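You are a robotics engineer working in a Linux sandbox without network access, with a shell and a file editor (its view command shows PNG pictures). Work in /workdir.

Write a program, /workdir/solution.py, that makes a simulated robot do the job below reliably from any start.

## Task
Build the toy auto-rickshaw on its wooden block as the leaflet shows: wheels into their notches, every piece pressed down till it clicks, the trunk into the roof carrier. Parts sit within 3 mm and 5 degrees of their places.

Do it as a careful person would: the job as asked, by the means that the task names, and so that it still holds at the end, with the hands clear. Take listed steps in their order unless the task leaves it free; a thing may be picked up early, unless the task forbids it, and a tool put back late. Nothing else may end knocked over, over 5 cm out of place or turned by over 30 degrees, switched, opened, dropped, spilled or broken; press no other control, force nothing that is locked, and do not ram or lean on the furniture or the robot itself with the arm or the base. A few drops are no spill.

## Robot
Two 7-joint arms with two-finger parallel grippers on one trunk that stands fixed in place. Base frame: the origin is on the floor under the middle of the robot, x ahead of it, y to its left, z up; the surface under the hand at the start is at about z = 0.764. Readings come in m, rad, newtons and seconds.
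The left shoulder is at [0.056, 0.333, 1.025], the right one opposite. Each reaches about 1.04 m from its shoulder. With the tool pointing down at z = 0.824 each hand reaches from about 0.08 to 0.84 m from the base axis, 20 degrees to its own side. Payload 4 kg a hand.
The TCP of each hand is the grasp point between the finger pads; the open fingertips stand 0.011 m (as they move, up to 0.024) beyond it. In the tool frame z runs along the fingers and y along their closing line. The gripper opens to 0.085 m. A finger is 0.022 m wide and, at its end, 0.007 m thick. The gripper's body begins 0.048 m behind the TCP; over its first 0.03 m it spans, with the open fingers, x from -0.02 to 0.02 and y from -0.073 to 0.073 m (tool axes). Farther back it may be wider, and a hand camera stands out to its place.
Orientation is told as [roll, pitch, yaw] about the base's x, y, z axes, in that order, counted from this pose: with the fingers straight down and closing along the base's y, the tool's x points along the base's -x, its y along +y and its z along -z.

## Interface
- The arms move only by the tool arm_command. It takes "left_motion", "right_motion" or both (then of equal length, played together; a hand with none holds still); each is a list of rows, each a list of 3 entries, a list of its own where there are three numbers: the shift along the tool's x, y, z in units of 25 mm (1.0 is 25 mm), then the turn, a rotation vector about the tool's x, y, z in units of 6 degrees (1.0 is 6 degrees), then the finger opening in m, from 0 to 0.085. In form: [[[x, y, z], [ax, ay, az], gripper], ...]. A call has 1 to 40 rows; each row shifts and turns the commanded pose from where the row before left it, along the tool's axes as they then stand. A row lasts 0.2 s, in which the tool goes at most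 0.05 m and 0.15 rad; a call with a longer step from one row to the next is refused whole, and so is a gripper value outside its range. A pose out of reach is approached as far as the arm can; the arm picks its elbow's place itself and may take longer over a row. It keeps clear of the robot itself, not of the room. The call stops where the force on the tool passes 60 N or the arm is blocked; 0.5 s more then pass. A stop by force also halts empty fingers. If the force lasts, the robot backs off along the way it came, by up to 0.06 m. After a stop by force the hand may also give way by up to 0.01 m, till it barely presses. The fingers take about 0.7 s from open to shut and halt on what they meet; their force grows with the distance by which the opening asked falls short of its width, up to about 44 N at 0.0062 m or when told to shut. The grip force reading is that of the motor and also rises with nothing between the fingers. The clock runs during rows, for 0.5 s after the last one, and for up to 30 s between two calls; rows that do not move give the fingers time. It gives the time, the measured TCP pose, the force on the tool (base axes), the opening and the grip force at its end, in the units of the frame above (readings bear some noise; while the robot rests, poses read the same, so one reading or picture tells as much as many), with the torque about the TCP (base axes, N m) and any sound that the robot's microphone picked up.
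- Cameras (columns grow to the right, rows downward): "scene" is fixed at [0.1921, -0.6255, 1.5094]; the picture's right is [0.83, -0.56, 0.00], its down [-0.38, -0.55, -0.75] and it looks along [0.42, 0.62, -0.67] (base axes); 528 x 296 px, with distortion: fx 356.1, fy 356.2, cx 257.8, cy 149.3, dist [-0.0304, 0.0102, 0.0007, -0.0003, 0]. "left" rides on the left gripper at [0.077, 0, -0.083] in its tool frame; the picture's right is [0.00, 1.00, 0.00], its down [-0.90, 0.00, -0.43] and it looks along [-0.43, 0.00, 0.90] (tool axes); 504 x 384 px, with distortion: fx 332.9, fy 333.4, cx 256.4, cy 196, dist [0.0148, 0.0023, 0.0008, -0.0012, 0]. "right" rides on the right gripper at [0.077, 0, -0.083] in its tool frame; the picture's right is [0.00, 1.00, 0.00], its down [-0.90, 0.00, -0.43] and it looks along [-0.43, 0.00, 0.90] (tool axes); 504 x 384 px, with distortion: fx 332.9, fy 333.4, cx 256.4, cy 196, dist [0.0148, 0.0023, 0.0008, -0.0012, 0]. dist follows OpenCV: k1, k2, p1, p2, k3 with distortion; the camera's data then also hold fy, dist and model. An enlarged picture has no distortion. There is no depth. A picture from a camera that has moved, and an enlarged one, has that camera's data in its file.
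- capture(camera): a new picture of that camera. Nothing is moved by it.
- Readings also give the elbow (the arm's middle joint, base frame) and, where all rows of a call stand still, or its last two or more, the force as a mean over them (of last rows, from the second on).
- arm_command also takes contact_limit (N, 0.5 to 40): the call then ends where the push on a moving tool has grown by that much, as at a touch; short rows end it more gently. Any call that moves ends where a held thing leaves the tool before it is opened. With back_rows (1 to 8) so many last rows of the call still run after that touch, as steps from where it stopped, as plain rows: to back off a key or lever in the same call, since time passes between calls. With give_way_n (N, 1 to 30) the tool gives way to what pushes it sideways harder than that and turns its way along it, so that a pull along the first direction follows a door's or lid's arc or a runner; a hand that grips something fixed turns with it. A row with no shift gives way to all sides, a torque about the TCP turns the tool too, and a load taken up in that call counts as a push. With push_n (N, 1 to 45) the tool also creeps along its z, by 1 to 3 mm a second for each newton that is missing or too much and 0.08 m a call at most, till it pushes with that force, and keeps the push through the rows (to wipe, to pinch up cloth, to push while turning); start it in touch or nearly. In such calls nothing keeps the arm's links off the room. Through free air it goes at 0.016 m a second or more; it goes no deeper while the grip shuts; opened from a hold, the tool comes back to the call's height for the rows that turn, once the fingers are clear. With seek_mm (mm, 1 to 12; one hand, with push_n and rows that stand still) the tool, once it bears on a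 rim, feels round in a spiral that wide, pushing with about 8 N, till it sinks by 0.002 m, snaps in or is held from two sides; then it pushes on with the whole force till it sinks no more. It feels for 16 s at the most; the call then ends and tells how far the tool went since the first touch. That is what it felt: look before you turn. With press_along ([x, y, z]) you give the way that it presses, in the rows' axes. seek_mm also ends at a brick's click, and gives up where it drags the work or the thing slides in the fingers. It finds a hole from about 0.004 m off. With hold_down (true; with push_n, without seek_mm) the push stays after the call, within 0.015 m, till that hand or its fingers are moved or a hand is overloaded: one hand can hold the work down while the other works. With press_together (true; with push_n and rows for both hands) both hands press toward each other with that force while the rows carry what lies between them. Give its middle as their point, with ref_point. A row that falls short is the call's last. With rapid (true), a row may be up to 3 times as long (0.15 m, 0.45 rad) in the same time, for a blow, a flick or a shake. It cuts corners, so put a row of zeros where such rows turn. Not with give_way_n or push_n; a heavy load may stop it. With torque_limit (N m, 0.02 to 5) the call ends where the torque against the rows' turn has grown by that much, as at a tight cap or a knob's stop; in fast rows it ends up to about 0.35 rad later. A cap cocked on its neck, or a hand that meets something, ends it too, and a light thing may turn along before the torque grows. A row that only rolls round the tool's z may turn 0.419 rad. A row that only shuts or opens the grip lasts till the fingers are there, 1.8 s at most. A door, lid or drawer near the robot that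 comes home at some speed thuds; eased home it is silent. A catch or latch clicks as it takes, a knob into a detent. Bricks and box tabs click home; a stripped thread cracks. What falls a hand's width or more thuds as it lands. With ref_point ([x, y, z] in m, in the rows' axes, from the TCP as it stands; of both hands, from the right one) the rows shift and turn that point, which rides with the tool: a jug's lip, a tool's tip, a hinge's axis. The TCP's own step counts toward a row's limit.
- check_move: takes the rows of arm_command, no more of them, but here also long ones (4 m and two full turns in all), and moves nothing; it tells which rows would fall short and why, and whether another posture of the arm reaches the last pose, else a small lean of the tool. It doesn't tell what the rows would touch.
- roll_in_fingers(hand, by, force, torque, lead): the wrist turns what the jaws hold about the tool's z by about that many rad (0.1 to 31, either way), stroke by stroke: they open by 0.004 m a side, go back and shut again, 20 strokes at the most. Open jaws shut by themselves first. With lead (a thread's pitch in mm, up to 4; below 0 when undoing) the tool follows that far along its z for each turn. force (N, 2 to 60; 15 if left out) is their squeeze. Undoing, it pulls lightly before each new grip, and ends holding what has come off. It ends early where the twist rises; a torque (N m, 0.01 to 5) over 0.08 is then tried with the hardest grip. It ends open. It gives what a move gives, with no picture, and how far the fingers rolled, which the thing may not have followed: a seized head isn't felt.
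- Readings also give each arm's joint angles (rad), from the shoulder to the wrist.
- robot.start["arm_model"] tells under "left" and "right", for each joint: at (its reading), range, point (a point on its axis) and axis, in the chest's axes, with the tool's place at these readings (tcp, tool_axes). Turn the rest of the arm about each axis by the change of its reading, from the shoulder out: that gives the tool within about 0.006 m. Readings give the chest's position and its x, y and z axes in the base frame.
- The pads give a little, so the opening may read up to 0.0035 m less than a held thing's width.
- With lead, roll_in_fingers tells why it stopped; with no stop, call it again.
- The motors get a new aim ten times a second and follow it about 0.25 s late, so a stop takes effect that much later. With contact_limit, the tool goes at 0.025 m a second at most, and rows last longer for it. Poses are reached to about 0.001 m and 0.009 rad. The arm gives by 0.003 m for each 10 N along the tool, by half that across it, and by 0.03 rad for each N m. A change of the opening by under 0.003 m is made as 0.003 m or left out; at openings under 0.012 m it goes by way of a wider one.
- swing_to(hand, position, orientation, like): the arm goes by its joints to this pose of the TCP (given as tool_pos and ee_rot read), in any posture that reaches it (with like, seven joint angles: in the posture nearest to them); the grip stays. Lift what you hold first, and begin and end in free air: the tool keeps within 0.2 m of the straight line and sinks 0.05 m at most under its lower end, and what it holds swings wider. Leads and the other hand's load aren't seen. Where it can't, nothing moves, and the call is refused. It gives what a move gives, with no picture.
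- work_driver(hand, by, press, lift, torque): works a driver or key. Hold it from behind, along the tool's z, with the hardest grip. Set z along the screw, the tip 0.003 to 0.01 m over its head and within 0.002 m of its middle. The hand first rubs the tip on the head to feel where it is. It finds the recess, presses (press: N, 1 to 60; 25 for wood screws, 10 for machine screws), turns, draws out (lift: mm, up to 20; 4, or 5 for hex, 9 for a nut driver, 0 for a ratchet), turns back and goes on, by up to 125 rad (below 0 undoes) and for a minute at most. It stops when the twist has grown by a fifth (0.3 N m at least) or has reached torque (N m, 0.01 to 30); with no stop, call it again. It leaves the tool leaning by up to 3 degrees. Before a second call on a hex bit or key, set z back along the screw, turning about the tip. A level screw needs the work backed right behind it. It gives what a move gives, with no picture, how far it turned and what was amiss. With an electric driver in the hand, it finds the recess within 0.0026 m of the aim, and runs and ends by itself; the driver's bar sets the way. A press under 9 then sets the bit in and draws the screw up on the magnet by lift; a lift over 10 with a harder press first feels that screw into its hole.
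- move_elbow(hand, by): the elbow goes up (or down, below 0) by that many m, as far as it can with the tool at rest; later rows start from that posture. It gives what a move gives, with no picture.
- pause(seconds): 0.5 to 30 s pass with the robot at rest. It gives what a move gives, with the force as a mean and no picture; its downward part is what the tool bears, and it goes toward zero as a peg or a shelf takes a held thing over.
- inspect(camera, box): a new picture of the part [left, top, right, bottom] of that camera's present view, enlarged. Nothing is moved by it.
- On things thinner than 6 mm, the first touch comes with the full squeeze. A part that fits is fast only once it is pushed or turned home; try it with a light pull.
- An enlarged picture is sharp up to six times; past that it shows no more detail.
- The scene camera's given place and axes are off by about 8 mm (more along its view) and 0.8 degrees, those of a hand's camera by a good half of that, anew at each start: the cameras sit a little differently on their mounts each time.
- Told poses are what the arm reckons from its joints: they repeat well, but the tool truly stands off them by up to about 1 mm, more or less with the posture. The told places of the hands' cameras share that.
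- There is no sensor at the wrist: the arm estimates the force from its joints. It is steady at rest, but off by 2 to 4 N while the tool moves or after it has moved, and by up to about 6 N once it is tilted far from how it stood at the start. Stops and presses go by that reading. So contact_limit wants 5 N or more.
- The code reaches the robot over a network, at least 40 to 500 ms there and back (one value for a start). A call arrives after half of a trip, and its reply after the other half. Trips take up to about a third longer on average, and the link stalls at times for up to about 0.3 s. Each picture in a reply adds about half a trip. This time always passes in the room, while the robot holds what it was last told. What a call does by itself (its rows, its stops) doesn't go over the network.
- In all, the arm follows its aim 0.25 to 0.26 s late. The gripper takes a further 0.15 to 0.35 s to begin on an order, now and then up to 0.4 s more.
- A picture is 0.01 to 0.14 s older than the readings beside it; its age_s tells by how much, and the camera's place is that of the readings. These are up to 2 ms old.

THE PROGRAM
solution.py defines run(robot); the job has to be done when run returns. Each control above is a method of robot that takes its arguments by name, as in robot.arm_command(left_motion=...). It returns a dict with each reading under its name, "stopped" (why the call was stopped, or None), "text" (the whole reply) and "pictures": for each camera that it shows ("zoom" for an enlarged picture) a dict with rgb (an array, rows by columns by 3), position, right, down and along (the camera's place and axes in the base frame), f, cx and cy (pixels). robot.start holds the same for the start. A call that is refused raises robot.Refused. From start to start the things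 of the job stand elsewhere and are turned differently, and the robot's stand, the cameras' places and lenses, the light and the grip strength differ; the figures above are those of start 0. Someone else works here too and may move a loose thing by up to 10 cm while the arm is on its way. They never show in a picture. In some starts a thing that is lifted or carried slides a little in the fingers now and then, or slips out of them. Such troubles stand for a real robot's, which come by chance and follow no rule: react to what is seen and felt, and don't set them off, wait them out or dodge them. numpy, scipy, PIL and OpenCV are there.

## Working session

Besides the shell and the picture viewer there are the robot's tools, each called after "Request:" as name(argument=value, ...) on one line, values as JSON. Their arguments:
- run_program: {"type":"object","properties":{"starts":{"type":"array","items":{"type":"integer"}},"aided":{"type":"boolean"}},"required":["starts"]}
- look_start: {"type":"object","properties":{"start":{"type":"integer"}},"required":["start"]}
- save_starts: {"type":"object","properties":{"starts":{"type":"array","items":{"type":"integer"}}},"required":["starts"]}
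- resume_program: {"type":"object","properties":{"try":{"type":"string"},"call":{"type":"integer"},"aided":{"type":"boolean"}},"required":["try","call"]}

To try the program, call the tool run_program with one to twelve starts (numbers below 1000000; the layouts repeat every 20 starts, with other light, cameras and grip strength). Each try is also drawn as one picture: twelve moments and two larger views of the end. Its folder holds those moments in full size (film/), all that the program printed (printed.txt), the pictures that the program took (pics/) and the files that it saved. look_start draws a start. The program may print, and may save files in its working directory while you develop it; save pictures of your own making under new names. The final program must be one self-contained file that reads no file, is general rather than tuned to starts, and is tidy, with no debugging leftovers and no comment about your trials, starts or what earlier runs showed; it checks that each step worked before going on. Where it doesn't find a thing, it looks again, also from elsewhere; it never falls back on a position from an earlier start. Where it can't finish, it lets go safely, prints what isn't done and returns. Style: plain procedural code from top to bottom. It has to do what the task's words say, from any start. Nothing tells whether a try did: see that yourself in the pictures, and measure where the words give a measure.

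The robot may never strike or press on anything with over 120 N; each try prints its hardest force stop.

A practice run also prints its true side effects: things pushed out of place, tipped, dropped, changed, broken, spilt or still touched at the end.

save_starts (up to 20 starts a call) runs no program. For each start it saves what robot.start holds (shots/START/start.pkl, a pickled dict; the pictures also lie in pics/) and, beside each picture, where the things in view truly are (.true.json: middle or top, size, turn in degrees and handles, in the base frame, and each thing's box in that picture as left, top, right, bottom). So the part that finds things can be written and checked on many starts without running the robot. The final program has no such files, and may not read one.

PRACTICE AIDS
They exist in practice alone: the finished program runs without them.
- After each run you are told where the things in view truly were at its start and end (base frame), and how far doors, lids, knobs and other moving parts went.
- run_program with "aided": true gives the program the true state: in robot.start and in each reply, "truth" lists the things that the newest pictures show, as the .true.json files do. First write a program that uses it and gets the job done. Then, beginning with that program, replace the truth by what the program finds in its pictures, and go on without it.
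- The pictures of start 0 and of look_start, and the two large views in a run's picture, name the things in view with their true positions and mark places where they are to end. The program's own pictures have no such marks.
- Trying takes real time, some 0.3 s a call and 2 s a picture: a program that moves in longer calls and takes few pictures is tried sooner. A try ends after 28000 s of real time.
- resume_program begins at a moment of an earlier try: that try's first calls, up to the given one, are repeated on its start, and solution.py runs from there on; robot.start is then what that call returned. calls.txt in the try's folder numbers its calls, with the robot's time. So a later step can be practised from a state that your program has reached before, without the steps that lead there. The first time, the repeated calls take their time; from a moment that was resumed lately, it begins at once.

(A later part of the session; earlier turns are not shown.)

```bash
cd /workdir && cat src/k_grasp.py src/l_work.py src/m_run.py
```

```text
# ---------------------------------------------------------------- choosing hand, grasp and way

STEEPEST, STOP_COST = 62, 4.0


@functools.cache
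def grasps_of(name):
    """Ways to hold the piece: the tool's poses in the piece's axes, the widths held (mm) and how poor each hold is."""
    found = []
    for axis, *ranges in KIT[name]["pinches"]:
        low, high = np.array([span(extent) for extent in ranges]).T
        width, y = (high - low)[axis], np.eye(3)[axis]
        steps = [[(a + b) / 2] if k == axis else np.linspace(a, b, int(min(b - a, 60)) + 2)
                 for k, (a, b) in enumerate(zip(low, high))]
        face = np.array(list(itertools.product(*steps)))
        for z in about(y, np.arange(0, 360, 15)) @ np.roll(y, 1):
            x = np.cross(y, z)
            across, along = face @ x, face @ z
            half = np.ptp(across) / 2
            count = min(6, int(half / 5) + 1)
            for side, depth in itertools.product(across.mean() + np.arange(-count, count + 1) * max(5, half / 6), (3.5, 5, 8, 12, 17, 24)):
                under = np.abs(across - side) < PAD_WIDTH / 2 - 1.5
                if not under.any():
                    continue
                tip = along[under].min() + depth
                under &= along < tip
                spread = np.sqrt(across[under].var() + along[under].var() + 1)
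                contact = face[under].mean(0)
                cost = (3 / spread + min(np.hypot(*contact[:2]), 40) / 30 + abs(contact @ x - side) / 8 + max(0, 8 - depth) ** 2 / 18
                        + max(0, tip - contact @ z - 12) / 6)
                place = (side * x + face[0, axis] * y + (tip - fingertip(width)) * z) * MM
                found += [(rigid(np.c_[s * x, s * y, z], place), width, cost) for s in (1, -1)]
    return tuple(map(np.array, zip(*found)))


@functools.cache
def rests_of(name):
    """Poses in which the piece stands firmly on flat ground at the origin, each with the radius of its foot."""
    shape = shape_of(KIT[name]["model"])
    if KIT[name]["twins"] is ROLLING:
        return [(rigid(p=-EZ * shape["bounds"][0, 2]), shape["reach"])]
    cloud = np.random.default_rng(0).uniform(*shape["bounds"], (8000, 3))
    centre = cloud[depth_outside(shape, cloud).min(1) < 0].mean(0)
    rests = []
    for *down, distance in np.unique(np.round(ConvexHull(shape["hull"]).equations, 5), axis=0):
        R = rotation(turn_between(np.array(down), -EZ))
        rest = rigid(R, np.r_[-(R @ centre)[:2], -distance])
        points = carry(rest, shape["hull"])
        foot = points[points[:, 2] < 0.2 * MM, :2]
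        margin = -ConvexHull(foot, qhull_options="QJ").equations[:, 2].max() if len(foot) > 3 else 0
        known = any((rest @ twin)[2, :3] @ other[2, :3] > 0.99 for other, _ in rests for twin in KIT[name]["twins"])
        if margin > 0.12 * carry(rest, centre)[2] and not known:
            rests.append((rest, np.linalg.norm(foot, axis=1).max()))
    return rests


def lean_cost(tools):
    tilt = np.degrees(np.arccos(np.clip(-tools[..., 2, 2], -1, 1)))
    return np.where(tilt < STEEPEST, 0.8 * (tilt / 45) ** 2, np.inf)


def hand_corners(tools, widths):
    """The outermost corners of the hand at each of the tool poses."""
    tips = [np.c_[np.full(len(widths), x), s * (widths / 2 + 12), fingertip(widths)] * MM
            for x in span(PAD_WIDTH) for s in (-1, 1)]
    wrist = shape_of(wrist_model, 8.0)["hull"]
    corners = np.concatenate([np.stack(tips, 1), np.broadcast_to(wrist, (len(widths), *wrist.shape))], 1)
    return corners @ tools[..., :3, :3].swapaxes(-1, -2) + tools[..., None, :3, 3]


def reach_cost(job, hand, tools, widths, rise=0.02):
    """The cost of working at and above each tool pose: for lean, strain, hanging low off the board and crossing over."""
    cost = lean_cost(tools)
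    use = np.flatnonzero(cost < np.inf)
    if len(use):
        tools, bounds = tools[use], job["shapes"]["board"]["bounds"]
        corners = hand_corners(tools, widths[use])
        height = corners[..., 2] - job["table"]
        local = carry(inverse(job["poses"]["board"]), corners)[..., :2]
        beyond = np.linalg.norm(local - np.clip(local, *bounds[:, :2]), axis=2)
        cost[use] += np.where(height.min(1) > MM, 30 * np.maximum(0, np.minimum(beyond - 0.08, 0.25) - height).max(1), np.inf)
        cost[use] += np.where(np.linalg.norm(corners - lookout(job, OTHER[hand]), axis=2).min(1) > 0.22,
                              4 * np.maximum(0, -SIDE[hand] * tools[:, 1, 3] - 0.1), np.inf)
        higher = tools + np.outer(np.r_[0, 0, rise, 0], [0, 0, 0, 1])
        cost[use] += np.max([postures(hand, poses)[1] for poses in (tools, higher, tools @ offset(0, 0, -45))], 0)
    return cost


def cheapest(bounds, extra):
    """The option with the least cost and that cost; extra(k) is what option k costs above its bound."""
    best, least, patience = None, np.inf, 0.1
    for k in np.argsort(bounds):
        if bounds[k] + patience >= least:
            break
        cost = bounds[k] + extra(k)
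        patience += 0.015 * (cost < np.inf)
        if cost < least:
            best, least = k, cost
    return best, least


def finger_room(piece_at, tool, width, things):
    """The cost of a grasp for its tightness, and the opening with which the fingers best come and go."""
    gap = hand_clearance(tool, width, things, 4 * MM)
    if gap < MM or hand_clearance(tool, width + 2, [piece_at], MM) < 0.3 * MM:
        return np.inf, None
    options = []
    for opening in np.clip(width + np.array([12, 8, 5]), 13, WIDEST):
        least = gap
        for back in (0, 10, 22, 45):
            if least > MM:
                least = min(least, hand_clearance(tool @ offset(0, 0, -back), opening, [*things, piece_at], 4 * MM))
        options.append((least, opening))
        if least > 0.9 * gap:
            break
    gap, opening = max(options)
    for up in (0.012, 0.03):
        gap = min(gap, hand_clearance(shifted(tool, EZ * up), width, things, 4 * MM))
    return (3 * MM / gap - 0.75 if gap > MM else np.inf), opening


def free_spots(job, name, foot):
    """Flat places on the board, clear of its pockets, with the most room round them."""
    board = job["poses"]["board"]
    spots = carry(board, np.array([(x, y, 0) for x in range(-400, 401, 15) for y in range(-105, 200, 15)]) * MM)
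    spots[:, 2] = ground_height(job, spots)
    disc = np.vstack([about(EZ, np.arange(0, 360, 15)) @ EX * (foot + 0.008) * share for share in (0.3, 0.55, 0.8, 1)])
    flat = (ground_height(job, (spots[:, None] + disc).reshape(-1, 3)).reshape(len(spots), -1) == spots[:, 2:]).all(1)
    spots = spots[flat]
    pegs = np.vstack([carry(board @ KIT[other]["pocket"], job["shapes"][other]["probes"]) for other in KIT])
    holes = cKDTree(pegs[pegs[:, 2] < board[2, 3] + (TRAY_TOP - 1) * MM, :2])
    others = cKDTree(np.vstack([carry(T, shape["skin"]["p"][::20])[:, :2] for shape, T in known_things(job, [name, "board"])]))
    room = others.query(spots[:, :2])[0] * ((holes.query(spots[:, :2])[0] > foot + 0.005) | (foot > 0.035))
    chosen = []
    for k in np.argsort(-room):
        if room[k] > foot + 0.01 and all(np.linalg.norm(spots[k] - spot) > 0.04 for spot in chosen):
            chosen.append(spots[k])
    return chosen[:24]


def upright(name, T):
    """Of the poses that look the same, the one with the piece's top most upward."""
    return max((T @ twin for twin in KIT[name]["twins"]), key=lambda U: U[2, 2])


def giver_of(job):
    """The hand that holds a piece out for the other to take, or None."""
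    return next((hand for hand in HANDS if job[hand]["holds"]), None)


def plan_move(job, name):
    """The best next move of the piece, or None. A piece at the edge of reach is taken with the hand leaning outward.

    A move names hand, grasp, width, the openings to come and to go with, the piece's pose at its end and what that end is:
    its "place", a "stop" on the board or a "handover"."""
    T = job["poses"][name] = upright(name, job["poses"][name])
    middle = carry(T, job["shapes"][name]["middle"])
    axis = unit(np.cross(middle - shoulder(nearer_hands(middle)[0]), EZ))
    for lean in np.radians([0] if giver_of(job) else [0, 4, 8, 14]):
        start = nudged(T, np.r_[0, 0, 0, axis * lean], middle)
        if plan := plan_from(job, name, start) or (None if giver_of(job) else plan_handover(job, name, start)):
            return dict(plan, lean=inverse(T) @ start)
    return None


def shortlist(grasps, costs, tightness):
    """The cheapest grasps that have room, no two of them much alike, and their costs."""
    chosen = {}
    for g in np.argsort(costs)[:np.isfinite(costs).sum()]:
        new = all(distance_between(grasps[g], grasps[h]) > 0.006 or angle_between(grasps[g], grasps[h]) > 20 for h in chosen)
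        if len(chosen) < 30 and new and (cost := costs[g] + tightness(g)) < np.inf:
            chosen[g] = cost
    return chosen


def plan_handover(job, name, start):
    """A move that holds the piece out over the board so that the other hand can take it as its place demands."""
    shape, things = job["shapes"][name], obstacles(job, [name])
    grasps, widths, poorness = grasps_of(name)
    home = job["poses"]["frame"] @ KIT[name]["place"]
    spots = carry(job["poses"]["board"], np.array([(-230, 0, 130), (230, 0, 130), (0, -40, 260)]) * MM)

    def choices(hand, T):
        return shortlist(grasps, poorness + reach_cost(job, hand, T @ grasps, widths),
                         lambda g: finger_room((shape, T), T @ grasps[g], widths[g], things)[0])

    @functools.cache
    def meeting(hand, first, last):
        opened = [(part, grasps[first]) for opening in (widths[first], WIDEST) for part in hand_shapes(min(opening, widths[first] + 10))]
        if min(hand_clearance(grasps[last] @ offset(0, 0, -back), min(WIDEST, widths[last] + 8), opened, 0.005) for back in (0, 25)) < 0.005:
            return np.inf, None
        turns = about(EZ, np.arange(0, 360, 20)) @ rotation(turn_between(unit(grasps[first, :3, 2] + grasps[last, :3, 2]), -EZ))
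        poses = np.array([rigid(R, spot - R @ shape["middle"]) for spot in spots for R in turns])
        pairs = (hand, first), (OTHER[hand], last)
        cost = sum(reach_cost(job, side, poses @ grasps[g], np.full(len(poses), widths[g])) for side, g in pairs)
        apart = sum(-SIDE[side] * (poses @ grasps[g])[:, 1, 2] for side, g in pairs)
        cost += np.where(apart > 0.4, 2 - apart + 3 * poses[:, 2, 3], np.inf)
        k, least = cheapest(cost, lambda k: 0 if all(hand_clearance(poses[k] @ grasps[g], WIDEST, things, 0.03) >= 0.03
                                                     for _, g in pairs) else np.inf)
        return least, poses[k] if k is not None else None

    options = {}
    for hand in HANDS:
        firsts = choices(hand, start)
        lasts = choices(OTHER[hand], home) if firsts else {}
        options.update({(hand, first, last): firsts[first] + lasts[last] for first in firsts for last in lasts})
    k, _ = cheapest(np.array(list(options.values())), lambda k: meeting(*list(options)[k])[0])
    if k is None:
        return None
    hand, g, _ = option = list(options)[k]
    return dict(hand=hand, grasp=grasps[g], width=widths[g], end=meeting(*option)[1], kind="handover",
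                come=finger_room((shape, start), start @ grasps[g], widths[g], things)[1])


def plan_from(job, name, start):
    """The best move of the piece to its place or, where no grasp serves both ends, to a stop on the board."""
    shape, things, giver = job["shapes"][name], obstacles(job, [name]), giver_of(job)
    grasps, widths, poorness = grasps_of(name)
    twins = np.array(KIT[name]["twins"])
    homes = job["poses"]["frame"] @ KIT[name]["place"] @ twins
    rests = rests_of(name)
    giving = [(part, job[giver]["tool"]) for more in (0, 10)
              for part in hand_shapes(min(WIDEST, job[giver]["width"] + more))] if giver else []

    def room(T, g):
        return finger_room((shape, T), T @ grasps[g], widths[g], things)

    def move_of(hand, g, end, kind):
        return dict(hand=HANDS[hand], grasp=grasps[g], width=widths[g], end=end, kind=kind,
                    come=room_at_start(g)[1], go=room(end, g)[1])

    room_at_start = functools.cache(lambda g: finger_room((shape, start), start @ grasps[g], widths[g], things + giving))
    room_at_home = functools.cache(lambda t, g: room(homes[t], g)[0])
    picking = np.array([poorness + reach_cost(job, hand, start @ grasps, widths) + (np.inf if hand == giver else 0)
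                        for hand in HANDS])
    placing = np.array([[reach_cost(job, hand, T @ grasps, widths, 0.07) + lean_cost(T @ grasps) / 2 for T in homes]
                        for hand in HANDS])

    def best_finish(before, extra):
        def cost(k):
            _, t, g = np.unravel_index(k, placing.shape)
            first = extra(g)
            return first + room_at_home(t, g) if first < np.inf else first
        k, least = cheapest((before + placing).ravel(), cost)
        return least, k is not None and np.unravel_index(k, placing.shape)

    direct, choice = best_finish(picking[:, None], lambda g: room_at_start(g)[0])
    if direct < picking.min() + STOP_COST + 2 or not rests:
        return move_of(choice[0], choice[2], homes[choice[1]], "place") if choice else None

    resting = np.array([[np.where(hand_corners(rest @ twin @ grasps, widths)[..., 2].min(1) > 2 * MM,
                                  lean_cost(rest @ twin @ grasps), np.inf) for twin in twins] for rest, _ in rests])
    regrasping = resting[:, 0] + poorness
    finishes = [best_finish(cost, lambda g: 0) for cost in regrasping]
    onward = [(least, choice and choice[2]) for least, choice in finishes]
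    later = (resting.min(1) + np.array([least for least, _ in finishes])[:, None]).min(0) + STOP_COST + regrasping
    onward = [min(now, (row.min(), row.argmin())) for now, row in zip(onward, later)]
    bounds = picking[:, None, None] + resting + np.array([least for least, _ in onward])[:, None, None] + STOP_COST

    @functools.cache
    def stops(r):
        poses = [rigid(R, spot) @ rests[r][0] for spot in free_spots(job, name, rests[r][1])
                 for R in about(EZ, np.arange(0, 360, 20))]
        poses = np.reshape([T for T in poses if clearance(shape, T, known_things(job, [name, "board"]), 0.01) >= 0.01], (-1, 4, 4))
        g = onward[r][1]
        hands = [HANDS[finishes[r][1][0]]] if onward[r][0] == finishes[r][0] else HANDS
        return poses, np.min([reach_cost(job, hand, poses @ grasps[g], np.full(len(poses), widths[g])) for hand in hands], 0)

    @functools.cache
    def best_stop(hand, r, t, g):
        poses, after = stops(r)
        ends = poses @ twins[t]
        cost = reach_cost(job, HANDS[hand], ends @ grasps[g], np.full(len(ends), widths[g])) + after
        cost += np.linalg.norm(ends[:, :3, 3] - start[:3, 3], axis=1)
        cost[np.argsort(cost)[40:]] = np.inf
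        k, least = cheapest(cost, lambda k: room(ends[k], g)[0] + room(poses[k], onward[r][1])[0])
        return (least - resting[r, t, g] - resting[r, 0, onward[r][1]], ends[k]) if k is not None else (np.inf, None)

    def cost_by_stop(k):
        option = np.unravel_index(k, bounds.shape)
        first = room_at_start(option[3])[0]
        return first + best_stop(*option)[0] if first < np.inf else first

    k, least = cheapest(np.where(bounds < direct, bounds, np.inf).ravel(), cost_by_stop)
    if least < direct:
        option = np.unravel_index(k, bounds.shape)
        return move_of(option[0], option[3], best_stop(*option)[1], "stop")
    return move_of(choice[0], choice[2], homes[choice[1]], "place") if choice else None
# ---------------------------------------------------------------- handling a piece

STAND_OFF, LOW_HOVER, OVERHANG = 45, 0.012, 0.075
HOPS = [*np.zeros((2, 3)), *about(EZ, [0, 180, 60, 240, 120, 300]) @ EX * 0.0017, *about(EZ, np.arange(30, 360, 60)) @ EX * 0.003]


def lower(job, hand, depth, force, stride=1.5 * MM):
    """Lowers the tool slowly by the depth or till it meets the force."""
    move(job, hand, [shifted(job[hand]["tool"], -EZ * depth)], stride, rest=2, contact_limit=force)


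def ease_off(job, hand, free):
    """Raises the tool till it bears about as little as it did in free air."""
    for _ in range(5):
        push = job[hand]["force"][2] - free
        if push > 5:
            move(job, hand, [shifted(job[hand]["tool"], EZ * (push - 2) / 2.2 * MM)], 4 * MM, rest=2)


def push_down(job, hand, free, force, lowest):
    """Pushes down step by step till a click is heard, the tool bears the force or it has sunk to the lowest height."""
    arm = job[hand]
    for _ in range(12):
        missing = force - (arm["force"][2] - free)
        if job["clicked"] or missing < 3 or arm["tool"][2, 3] < lowest:
            break
        move(job, hand, [shifted(arm["tool"], -EZ * min(4, missing / 2) * MM)], 1.5 * MM, rest=2)
    ease_off(job, hand, free)


def let_go(job, hand, opening):
    arm = job[hand]
    set_opening(job, hand, opening)
    arm["holds"], arm["stays"] = None, False
    move(job, hand, [arm["tool"] @ offset(0, 0, -STAND_OFF)], 0.012, rest=2)


def pick_up(job, name, plan):
    """Takes the piece, from where it lies or from the other hand, and lifts it; tells whether the hand holds it."""
    hand, arm, planned, giver = plan["hand"], job[plan["hand"]], job["poses"][name], giver_of(job)
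    set_opening(job, hand, plan["come"])
    if not travel(job, hand, planned @ plan["lean"] @ plan["grasp"] @ offset(0, 0, -STAND_OFF), rest=2):
        return False
    if not track(job, hand, name):
        return False
    T = job["poses"][name]
    goal = T @ plan["lean"] @ plan["grasp"]
    if distance_between(T, planned) > 0.012 or hand_clearance(goal, plan["come"], obstacles(job, [name]), MM) < 0.3 * MM:
        return False
    move(job, hand, [goal @ offset(0, 0, 10 - STAND_OFF), goal], 0.005, rest=2, contact_limit=10)
    arm["held_width"] = plan["width"]
    miss = inverse(arm["tool"]) @ goal
    if np.linalg.norm(miss[:3, 3]) < 0.003:
        set_opening(job, hand, 0)
    forget(job, name, T)
    if arm["opening"] or not still_held(arm):
        let_go(job, hand, plan["come"])
        return False
    arm["holds"] = name
    arm["grip"] = rigid(rotation(rotation_vector(miss[:3, :3]) * EY), miss[:3, 3] * [1, 0, 1]) @ inverse(plan["grasp"])
    if giver:
        let_go(job, giver, min(WIDEST, job[giver]["width"] + 10))
    else:
        move(job, hand, [shifted(arm["tool"], EZ * 0.018)], 0.005, rest=1)
    return True


def bring_over(job, hand, end):
    """Carries the held piece to a height over its end pose where it is clear of everything."""
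    arm, things = job[hand], obstacles(job)
    load = job["shapes"][arm["holds"]], arm["grip"]
    tools = [shifted(end @ inverse(arm["grip"]), EZ * height) for height in np.arange(0.025, 0.13, 0.01)]
    tools = [tool for tool, strain in zip(tools, postures(hand, tools)[1]) if strain < np.inf]
    if not tools:
        return False
    goal = max(tools, key=lambda tool: hand_clearance(tool, arm["width"], things, 0.012, load))
    return travel(job, hand, goal, rest=2)


def come_down(job, hand, goal, height):
    """Lines the tool up over the goal, then lowers it to the height over it; tells whether the way was free."""
    level = rigid(goal[:3, :3], np.r_[goal[:2, 3], max(job[hand]["tool"][2, 3], goal[2, 3] + height)])
    move(job, hand, [level, shifted(goal, EZ * height)], 0.005, rest=2, contact_limit=8)
    return job[hand]["tool"][2, 3] < goal[2, 3] + height + 0.004


def hold_out(job, name, plan):
    """Holds the piece where the other hand can take it; tells whether it got there."""
    arm = job[plan["hand"]]
    arm["stays"] = travel(job, plan["hand"], plan["end"] @ inverse(arm["grip"]), rest=2)
    return arm["stays"]


def set_down(job, name, plan):
    """Stands the held piece on the board; tells whether it got there."""
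    hand, arm = plan["hand"], job[plan["hand"]]
    if not bring_over(job, hand, plan["end"]):
        return False
    check_grip(job, hand)
    goal, free = plan["end"] @ inverse(arm["grip"]), arm["force"][2]
    come_down(job, hand, goal, 0.005)
    lower(job, hand, arm["tool"][2, 3] - goal[2, 3] + 0.002, 5, 0.7 * MM)
    ease_off(job, hand, free)
    job["poses"][name] = shifted(plan["end"], (arm["tool"][:3, 3] - goal[:3, 3]) * [1, 1, 0])
    let_go(job, hand, plan["go"])
    return True


def nearly_home(job, name, T):
    """Whether the piece at this pose is in its notch or tray, or has its peg in the socket."""
    home = job["poses"]["frame"] @ KIT[name]["place"]
    x, y, z = T[:3, 3] - home[:3, 3]
    if KIT[name]["clicks"]:
        return np.hypot(x, y) < 0.003 and z < 0.0052 and alike(name, T, home) < 9
    return np.linalg.norm([x, y, z]) < 0.0024 and alike(name, T, home) < (9 if KIT[name]["twins"] is ROLLING else 4)


def line_up(job, hand, home, hop):
    """Brings the held piece just over its place, as the cameras now show both; gives the tool's pose there or None."""
    arm = job[hand]
    if not still_held(arm) or not check_grip(job, hand):
        return None
    goal = shifted(job["poses"]["frame"] @ home @ inverse(arm["grip"]), hop)
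    roomy = hand_clearance(goal, arm["width"], obstacles(job), MM) > -2 * MM - np.linalg.norm(hop)
    return goal if roomy and come_down(job, hand, goal, LOW_HOVER) else None


def feel_down(job, hand, name, goal):
    """Lowers the held piece and, where its peg gets past the rim, pushes as hard as the grip allows; tells whether it sank in."""
    arm, entry = job[hand], KIT[name]
    free, lever = arm["force"][2], np.linalg.norm((goal @ arm["grip"] - goal)[:2, 3])
    lower(job, hand, arm["tool"][2, 3] - goal[2, 3] + 0.002, 10 if entry["clicks"] else 5)
    firm = entry["clicks"] and entry["place"][0, 3] < OVERHANG and arm["tool"][2, 3] < goal[2, 3] + 0.0068
    push_down(job, hand, free, min(38, 0.6 / lever) if firm else 0, goal[2, 3] - 0.002)
    return arm["tool"][2, 3] < goal[2, 3] + (0.0052 if entry["clicks"] else 0.003)


def insert(job, name, plan):
    """Puts the held piece into its place and lets go; tells whether it went in.

    Where it lands on the rim, it is lifted, looked at again and tried a little to the sides."""
    hand, arm = plan["hand"], job[plan["hand"]]
    home = inverse(job["poses"]["frame"]) @ plan["end"]
    if not bring_over(job, hand, plan["end"]) or line_up(job, hand, home, HOPS[0]) is None:
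        return False
    for hop in HOPS:
        goal = line_up(job, hand, home, hop)
        if goal is None:
            return False
        sunk = feel_down(job, hand, name, goal)
        if job["clicked"] or (sunk and check_grip(job, hand) and nearly_home(job, name, arm["tool"] @ arm["grip"])):
            job["poses"][name] = job["poses"]["frame"] @ home
            let_go(job, hand, plan["go"])
            return True
        move(job, hand, [shifted(arm["tool"], EZ * max(0.005, goal[2, 3] + LOW_HOVER - arm["tool"][2, 3]))], 0.005, rest=2)
    return False


def press_poses(job, name, hands, room):
    """The hand and the tool pose that put shut fingertips on the piece's top, as near over its peg as there is room."""
    shape, T = job["shapes"][name], job["poses"][name]
    top = shape["skin"]["p"][shape["skin"]["n"][:, 2] > 0.95]
    top = top[~hidden(shape, EZ * 2.0, top)]
    top = top[np.argsort(np.linalg.norm(top[:, :2], axis=1))[:400:4]]
    turns = about(EZ, np.arange(0, 360, 30)) @ levelled(T)[:3, :3] @ POINTING_DOWN
    tools = np.array([rigid(R, point + EZ * fingertip(0) * MM) for point in carry(T, top) for R in turns])
    lever = np.repeat(np.linalg.norm(top[:, :2], axis=1), len(turns))
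    bounds = np.ravel([lever / 0.004 + reach_cost(job, hand, tools, 0 * lever) + room(tools) for hand in hands])
    others = obstacles(job, [name])

    def tightness(k):
        tool = tools[k % len(tools)]
        gap = min(hand_clearance(shifted(tool, EZ * up), 0, others, 4 * MM) for up in (-0.003, 0.01))
        return 3 * MM / gap if gap > MM and hand_clearance(shifted(tool, EZ * 3 * MM), 0, [(shape, T)], 3 * MM) > 2 * MM else np.inf

    k, _ = cheapest(bounds, tightness)
    return (None, None) if k is None else (hands[k // len(tools)], tools[k % len(tools)])


def touch_top(job, name, hands=HANDS, room=lambda tools: 0):
    """Brings shut fingertips down on the piece; gives the hand and the force that it bore in free air."""
    hand, goal = press_poses(job, name, hands, room)
    if hand is None:
        return None, 0
    set_opening(job, hand, 0)
    if not travel(job, hand, shifted(goal, EZ * 0.03), rest=2):
        return None, 0
    come_down(job, hand, goal, 0.006)
    free = job[hand]["force"][2]
    lower(job, hand, 0.011, 8)
    return hand, free


def press_home(job, name):
    """Presses the piece, whose peg is in its socket, down with shut fingers; gives the hand that did.

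    Where the piece lies beyond the block, the other hand holds the vehicle's rear down meanwhile."""
    forward, holder, hands, room = job["poses"]["frame"][:3, 0], None, HANDS, lambda tools: 0
    if KIT[name]["place"][0, 3] > OVERHANG:
        rear = "left" if forward[1] < 0 else "right"
        holder, _ = touch_top(job, "passenger seat", [rear], lambda tools: 3 + 3 * tools[:, :3, 0] @ forward)
    if holder:
        move(job, holder, [], rest=3, push_n=12, hold_down=True)
        job[holder]["stays"] = True
        hands, room = [OTHER[holder]], lambda tools: 3 - 3 * tools[:, :3, 0] @ forward
    hand, free = touch_top(job, name, hands, room)
    if hand:
        push_down(job, hand, free, 50, job[hand]["tool"][2, 3] - 0.006)
    for used in filter(None, (hand, holder)):
        move(job, used, [shifted(job[used]["tool"], EZ * 0.045)], 0.01, rest=2)
        job[used]["stays"] = False
    if hand and holder:
        park(job, holder)
    return hand


def put_aside(job, hand):
    """Frees the hand: a piece that it still holds is lowered onto a free part of the board."""
    arm, name = job[hand], job[hand]["holds"]
    shape, T = job["shapes"][name], arm["tool"] @ arm["grip"]
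    job["poses"].pop(name, None)
    if arm["width"] > 0.8:
        bottom = carry(T, shape["hull"])[:, 2].min()
        base = np.r_[carry(T, shape["middle"])[:2], bottom]
        for spot in free_spots(job, name, min(shape["reach"], 0.04)):
            if bring_over(job, hand, shifted(T, spot - base)):
                lower(job, hand, 0.13, 6, 3 * MM)
                break
    forget(job, name, arm["tool"] @ arm["grip"])
    let_go(job, hand, min(WIDEST, max(arm["width"], arm["held_width"]) + 12))


def make_fast(job, hand, name):
    """Checks the piece that was let go at its place and presses it till it clicks; tells whether it is home."""
    home = inverse(job["poses"]["frame"]) @ job["poses"][name]
    for presses_left in (2, 1, 0):
        if job["clicked"]:
            return True
        if hand is None or not inspect_piece(job, hand, name) or not nearly_home(job, name, job["poses"][name]):
            return False
        if not KIT[name]["clicks"]:
            return True
        if presses_left:
            hand = press_home(job, name)
    return distance_between(job["poses"][name], job["poses"]["frame"] @ home) < MM


def fit_piece(job, name):
    """Brings the piece to its place, finding it anew as often as it gets away; tells whether it sits there."""
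    for _ in range(14):
        if giver := giver_of(job):
            park(job, OTHER[giver])
            job["poses"].pop(name, None)
            if not still_held(job[giver]) or not check_grip(job, giver):
                put_aside(job, giver)
                continue
            job["poses"][name] = job[giver]["tool"] @ job[giver]["grip"]
        elif name not in job["poses"] and not search(job, name):
            return False
        plan, job["clicked"] = plan_move(job, name), False
        if plan is None:
            put_aside(job, giver) if giver else forget(job, name, job["poses"][name])
        elif not pick_up(job, name, plan):
            continue
        elif not dict(place=insert, stop=set_down, handover=hold_out)[plan["kind"]](job, name, plan):
            put_aside(job, plan["hand"])
        elif plan["kind"] == "place":
            home = inverse(job["poses"]["frame"]) @ job["poses"][name]
            if make_fast(job, plan["hand"], name):
                if KIT[name]["clicks"]:
                    job["poses"][name] = job["poses"]["frame"] @ home
                job["fitted"].append(name)
                job["shapes"]["vehicle"] = vehicle_shape(fast_pieces(job))
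                return True
            forget(job, name, job["poses"][name])
    return False
# ---------------------------------------------------------------- the job

STEPS = [("rear axle", "front wheel"), ("floor", "mudguard"), ("driver seat", "passenger seat", "headlamp"), ("handlebar",),
         ("rear shell", "cowl"), ("windscreen",), ("right door", "left door"), ("canopy",), ("roof carrier", "trunk")]


def build(job):
    if not get_bearings(job):
        return
    for name in KIT:
        if name not in job["poses"]:
            locate(job, name, job["survey"])
    for name in itertools.chain(*STEPS):
        if not fit_piece(job, name):
            return


def run(robot):
    job = start_job(robot)
    build(job)
    if giver := giver_of(job):
        put_aside(job, giver)
    for hand in HANDS:
        park(job, hand)
    missing = [name for name in KIT if name not in job["fitted"]]
    print("Not fitted: " + ", ".join(missing) if missing else "The rickshaw is built.")
```

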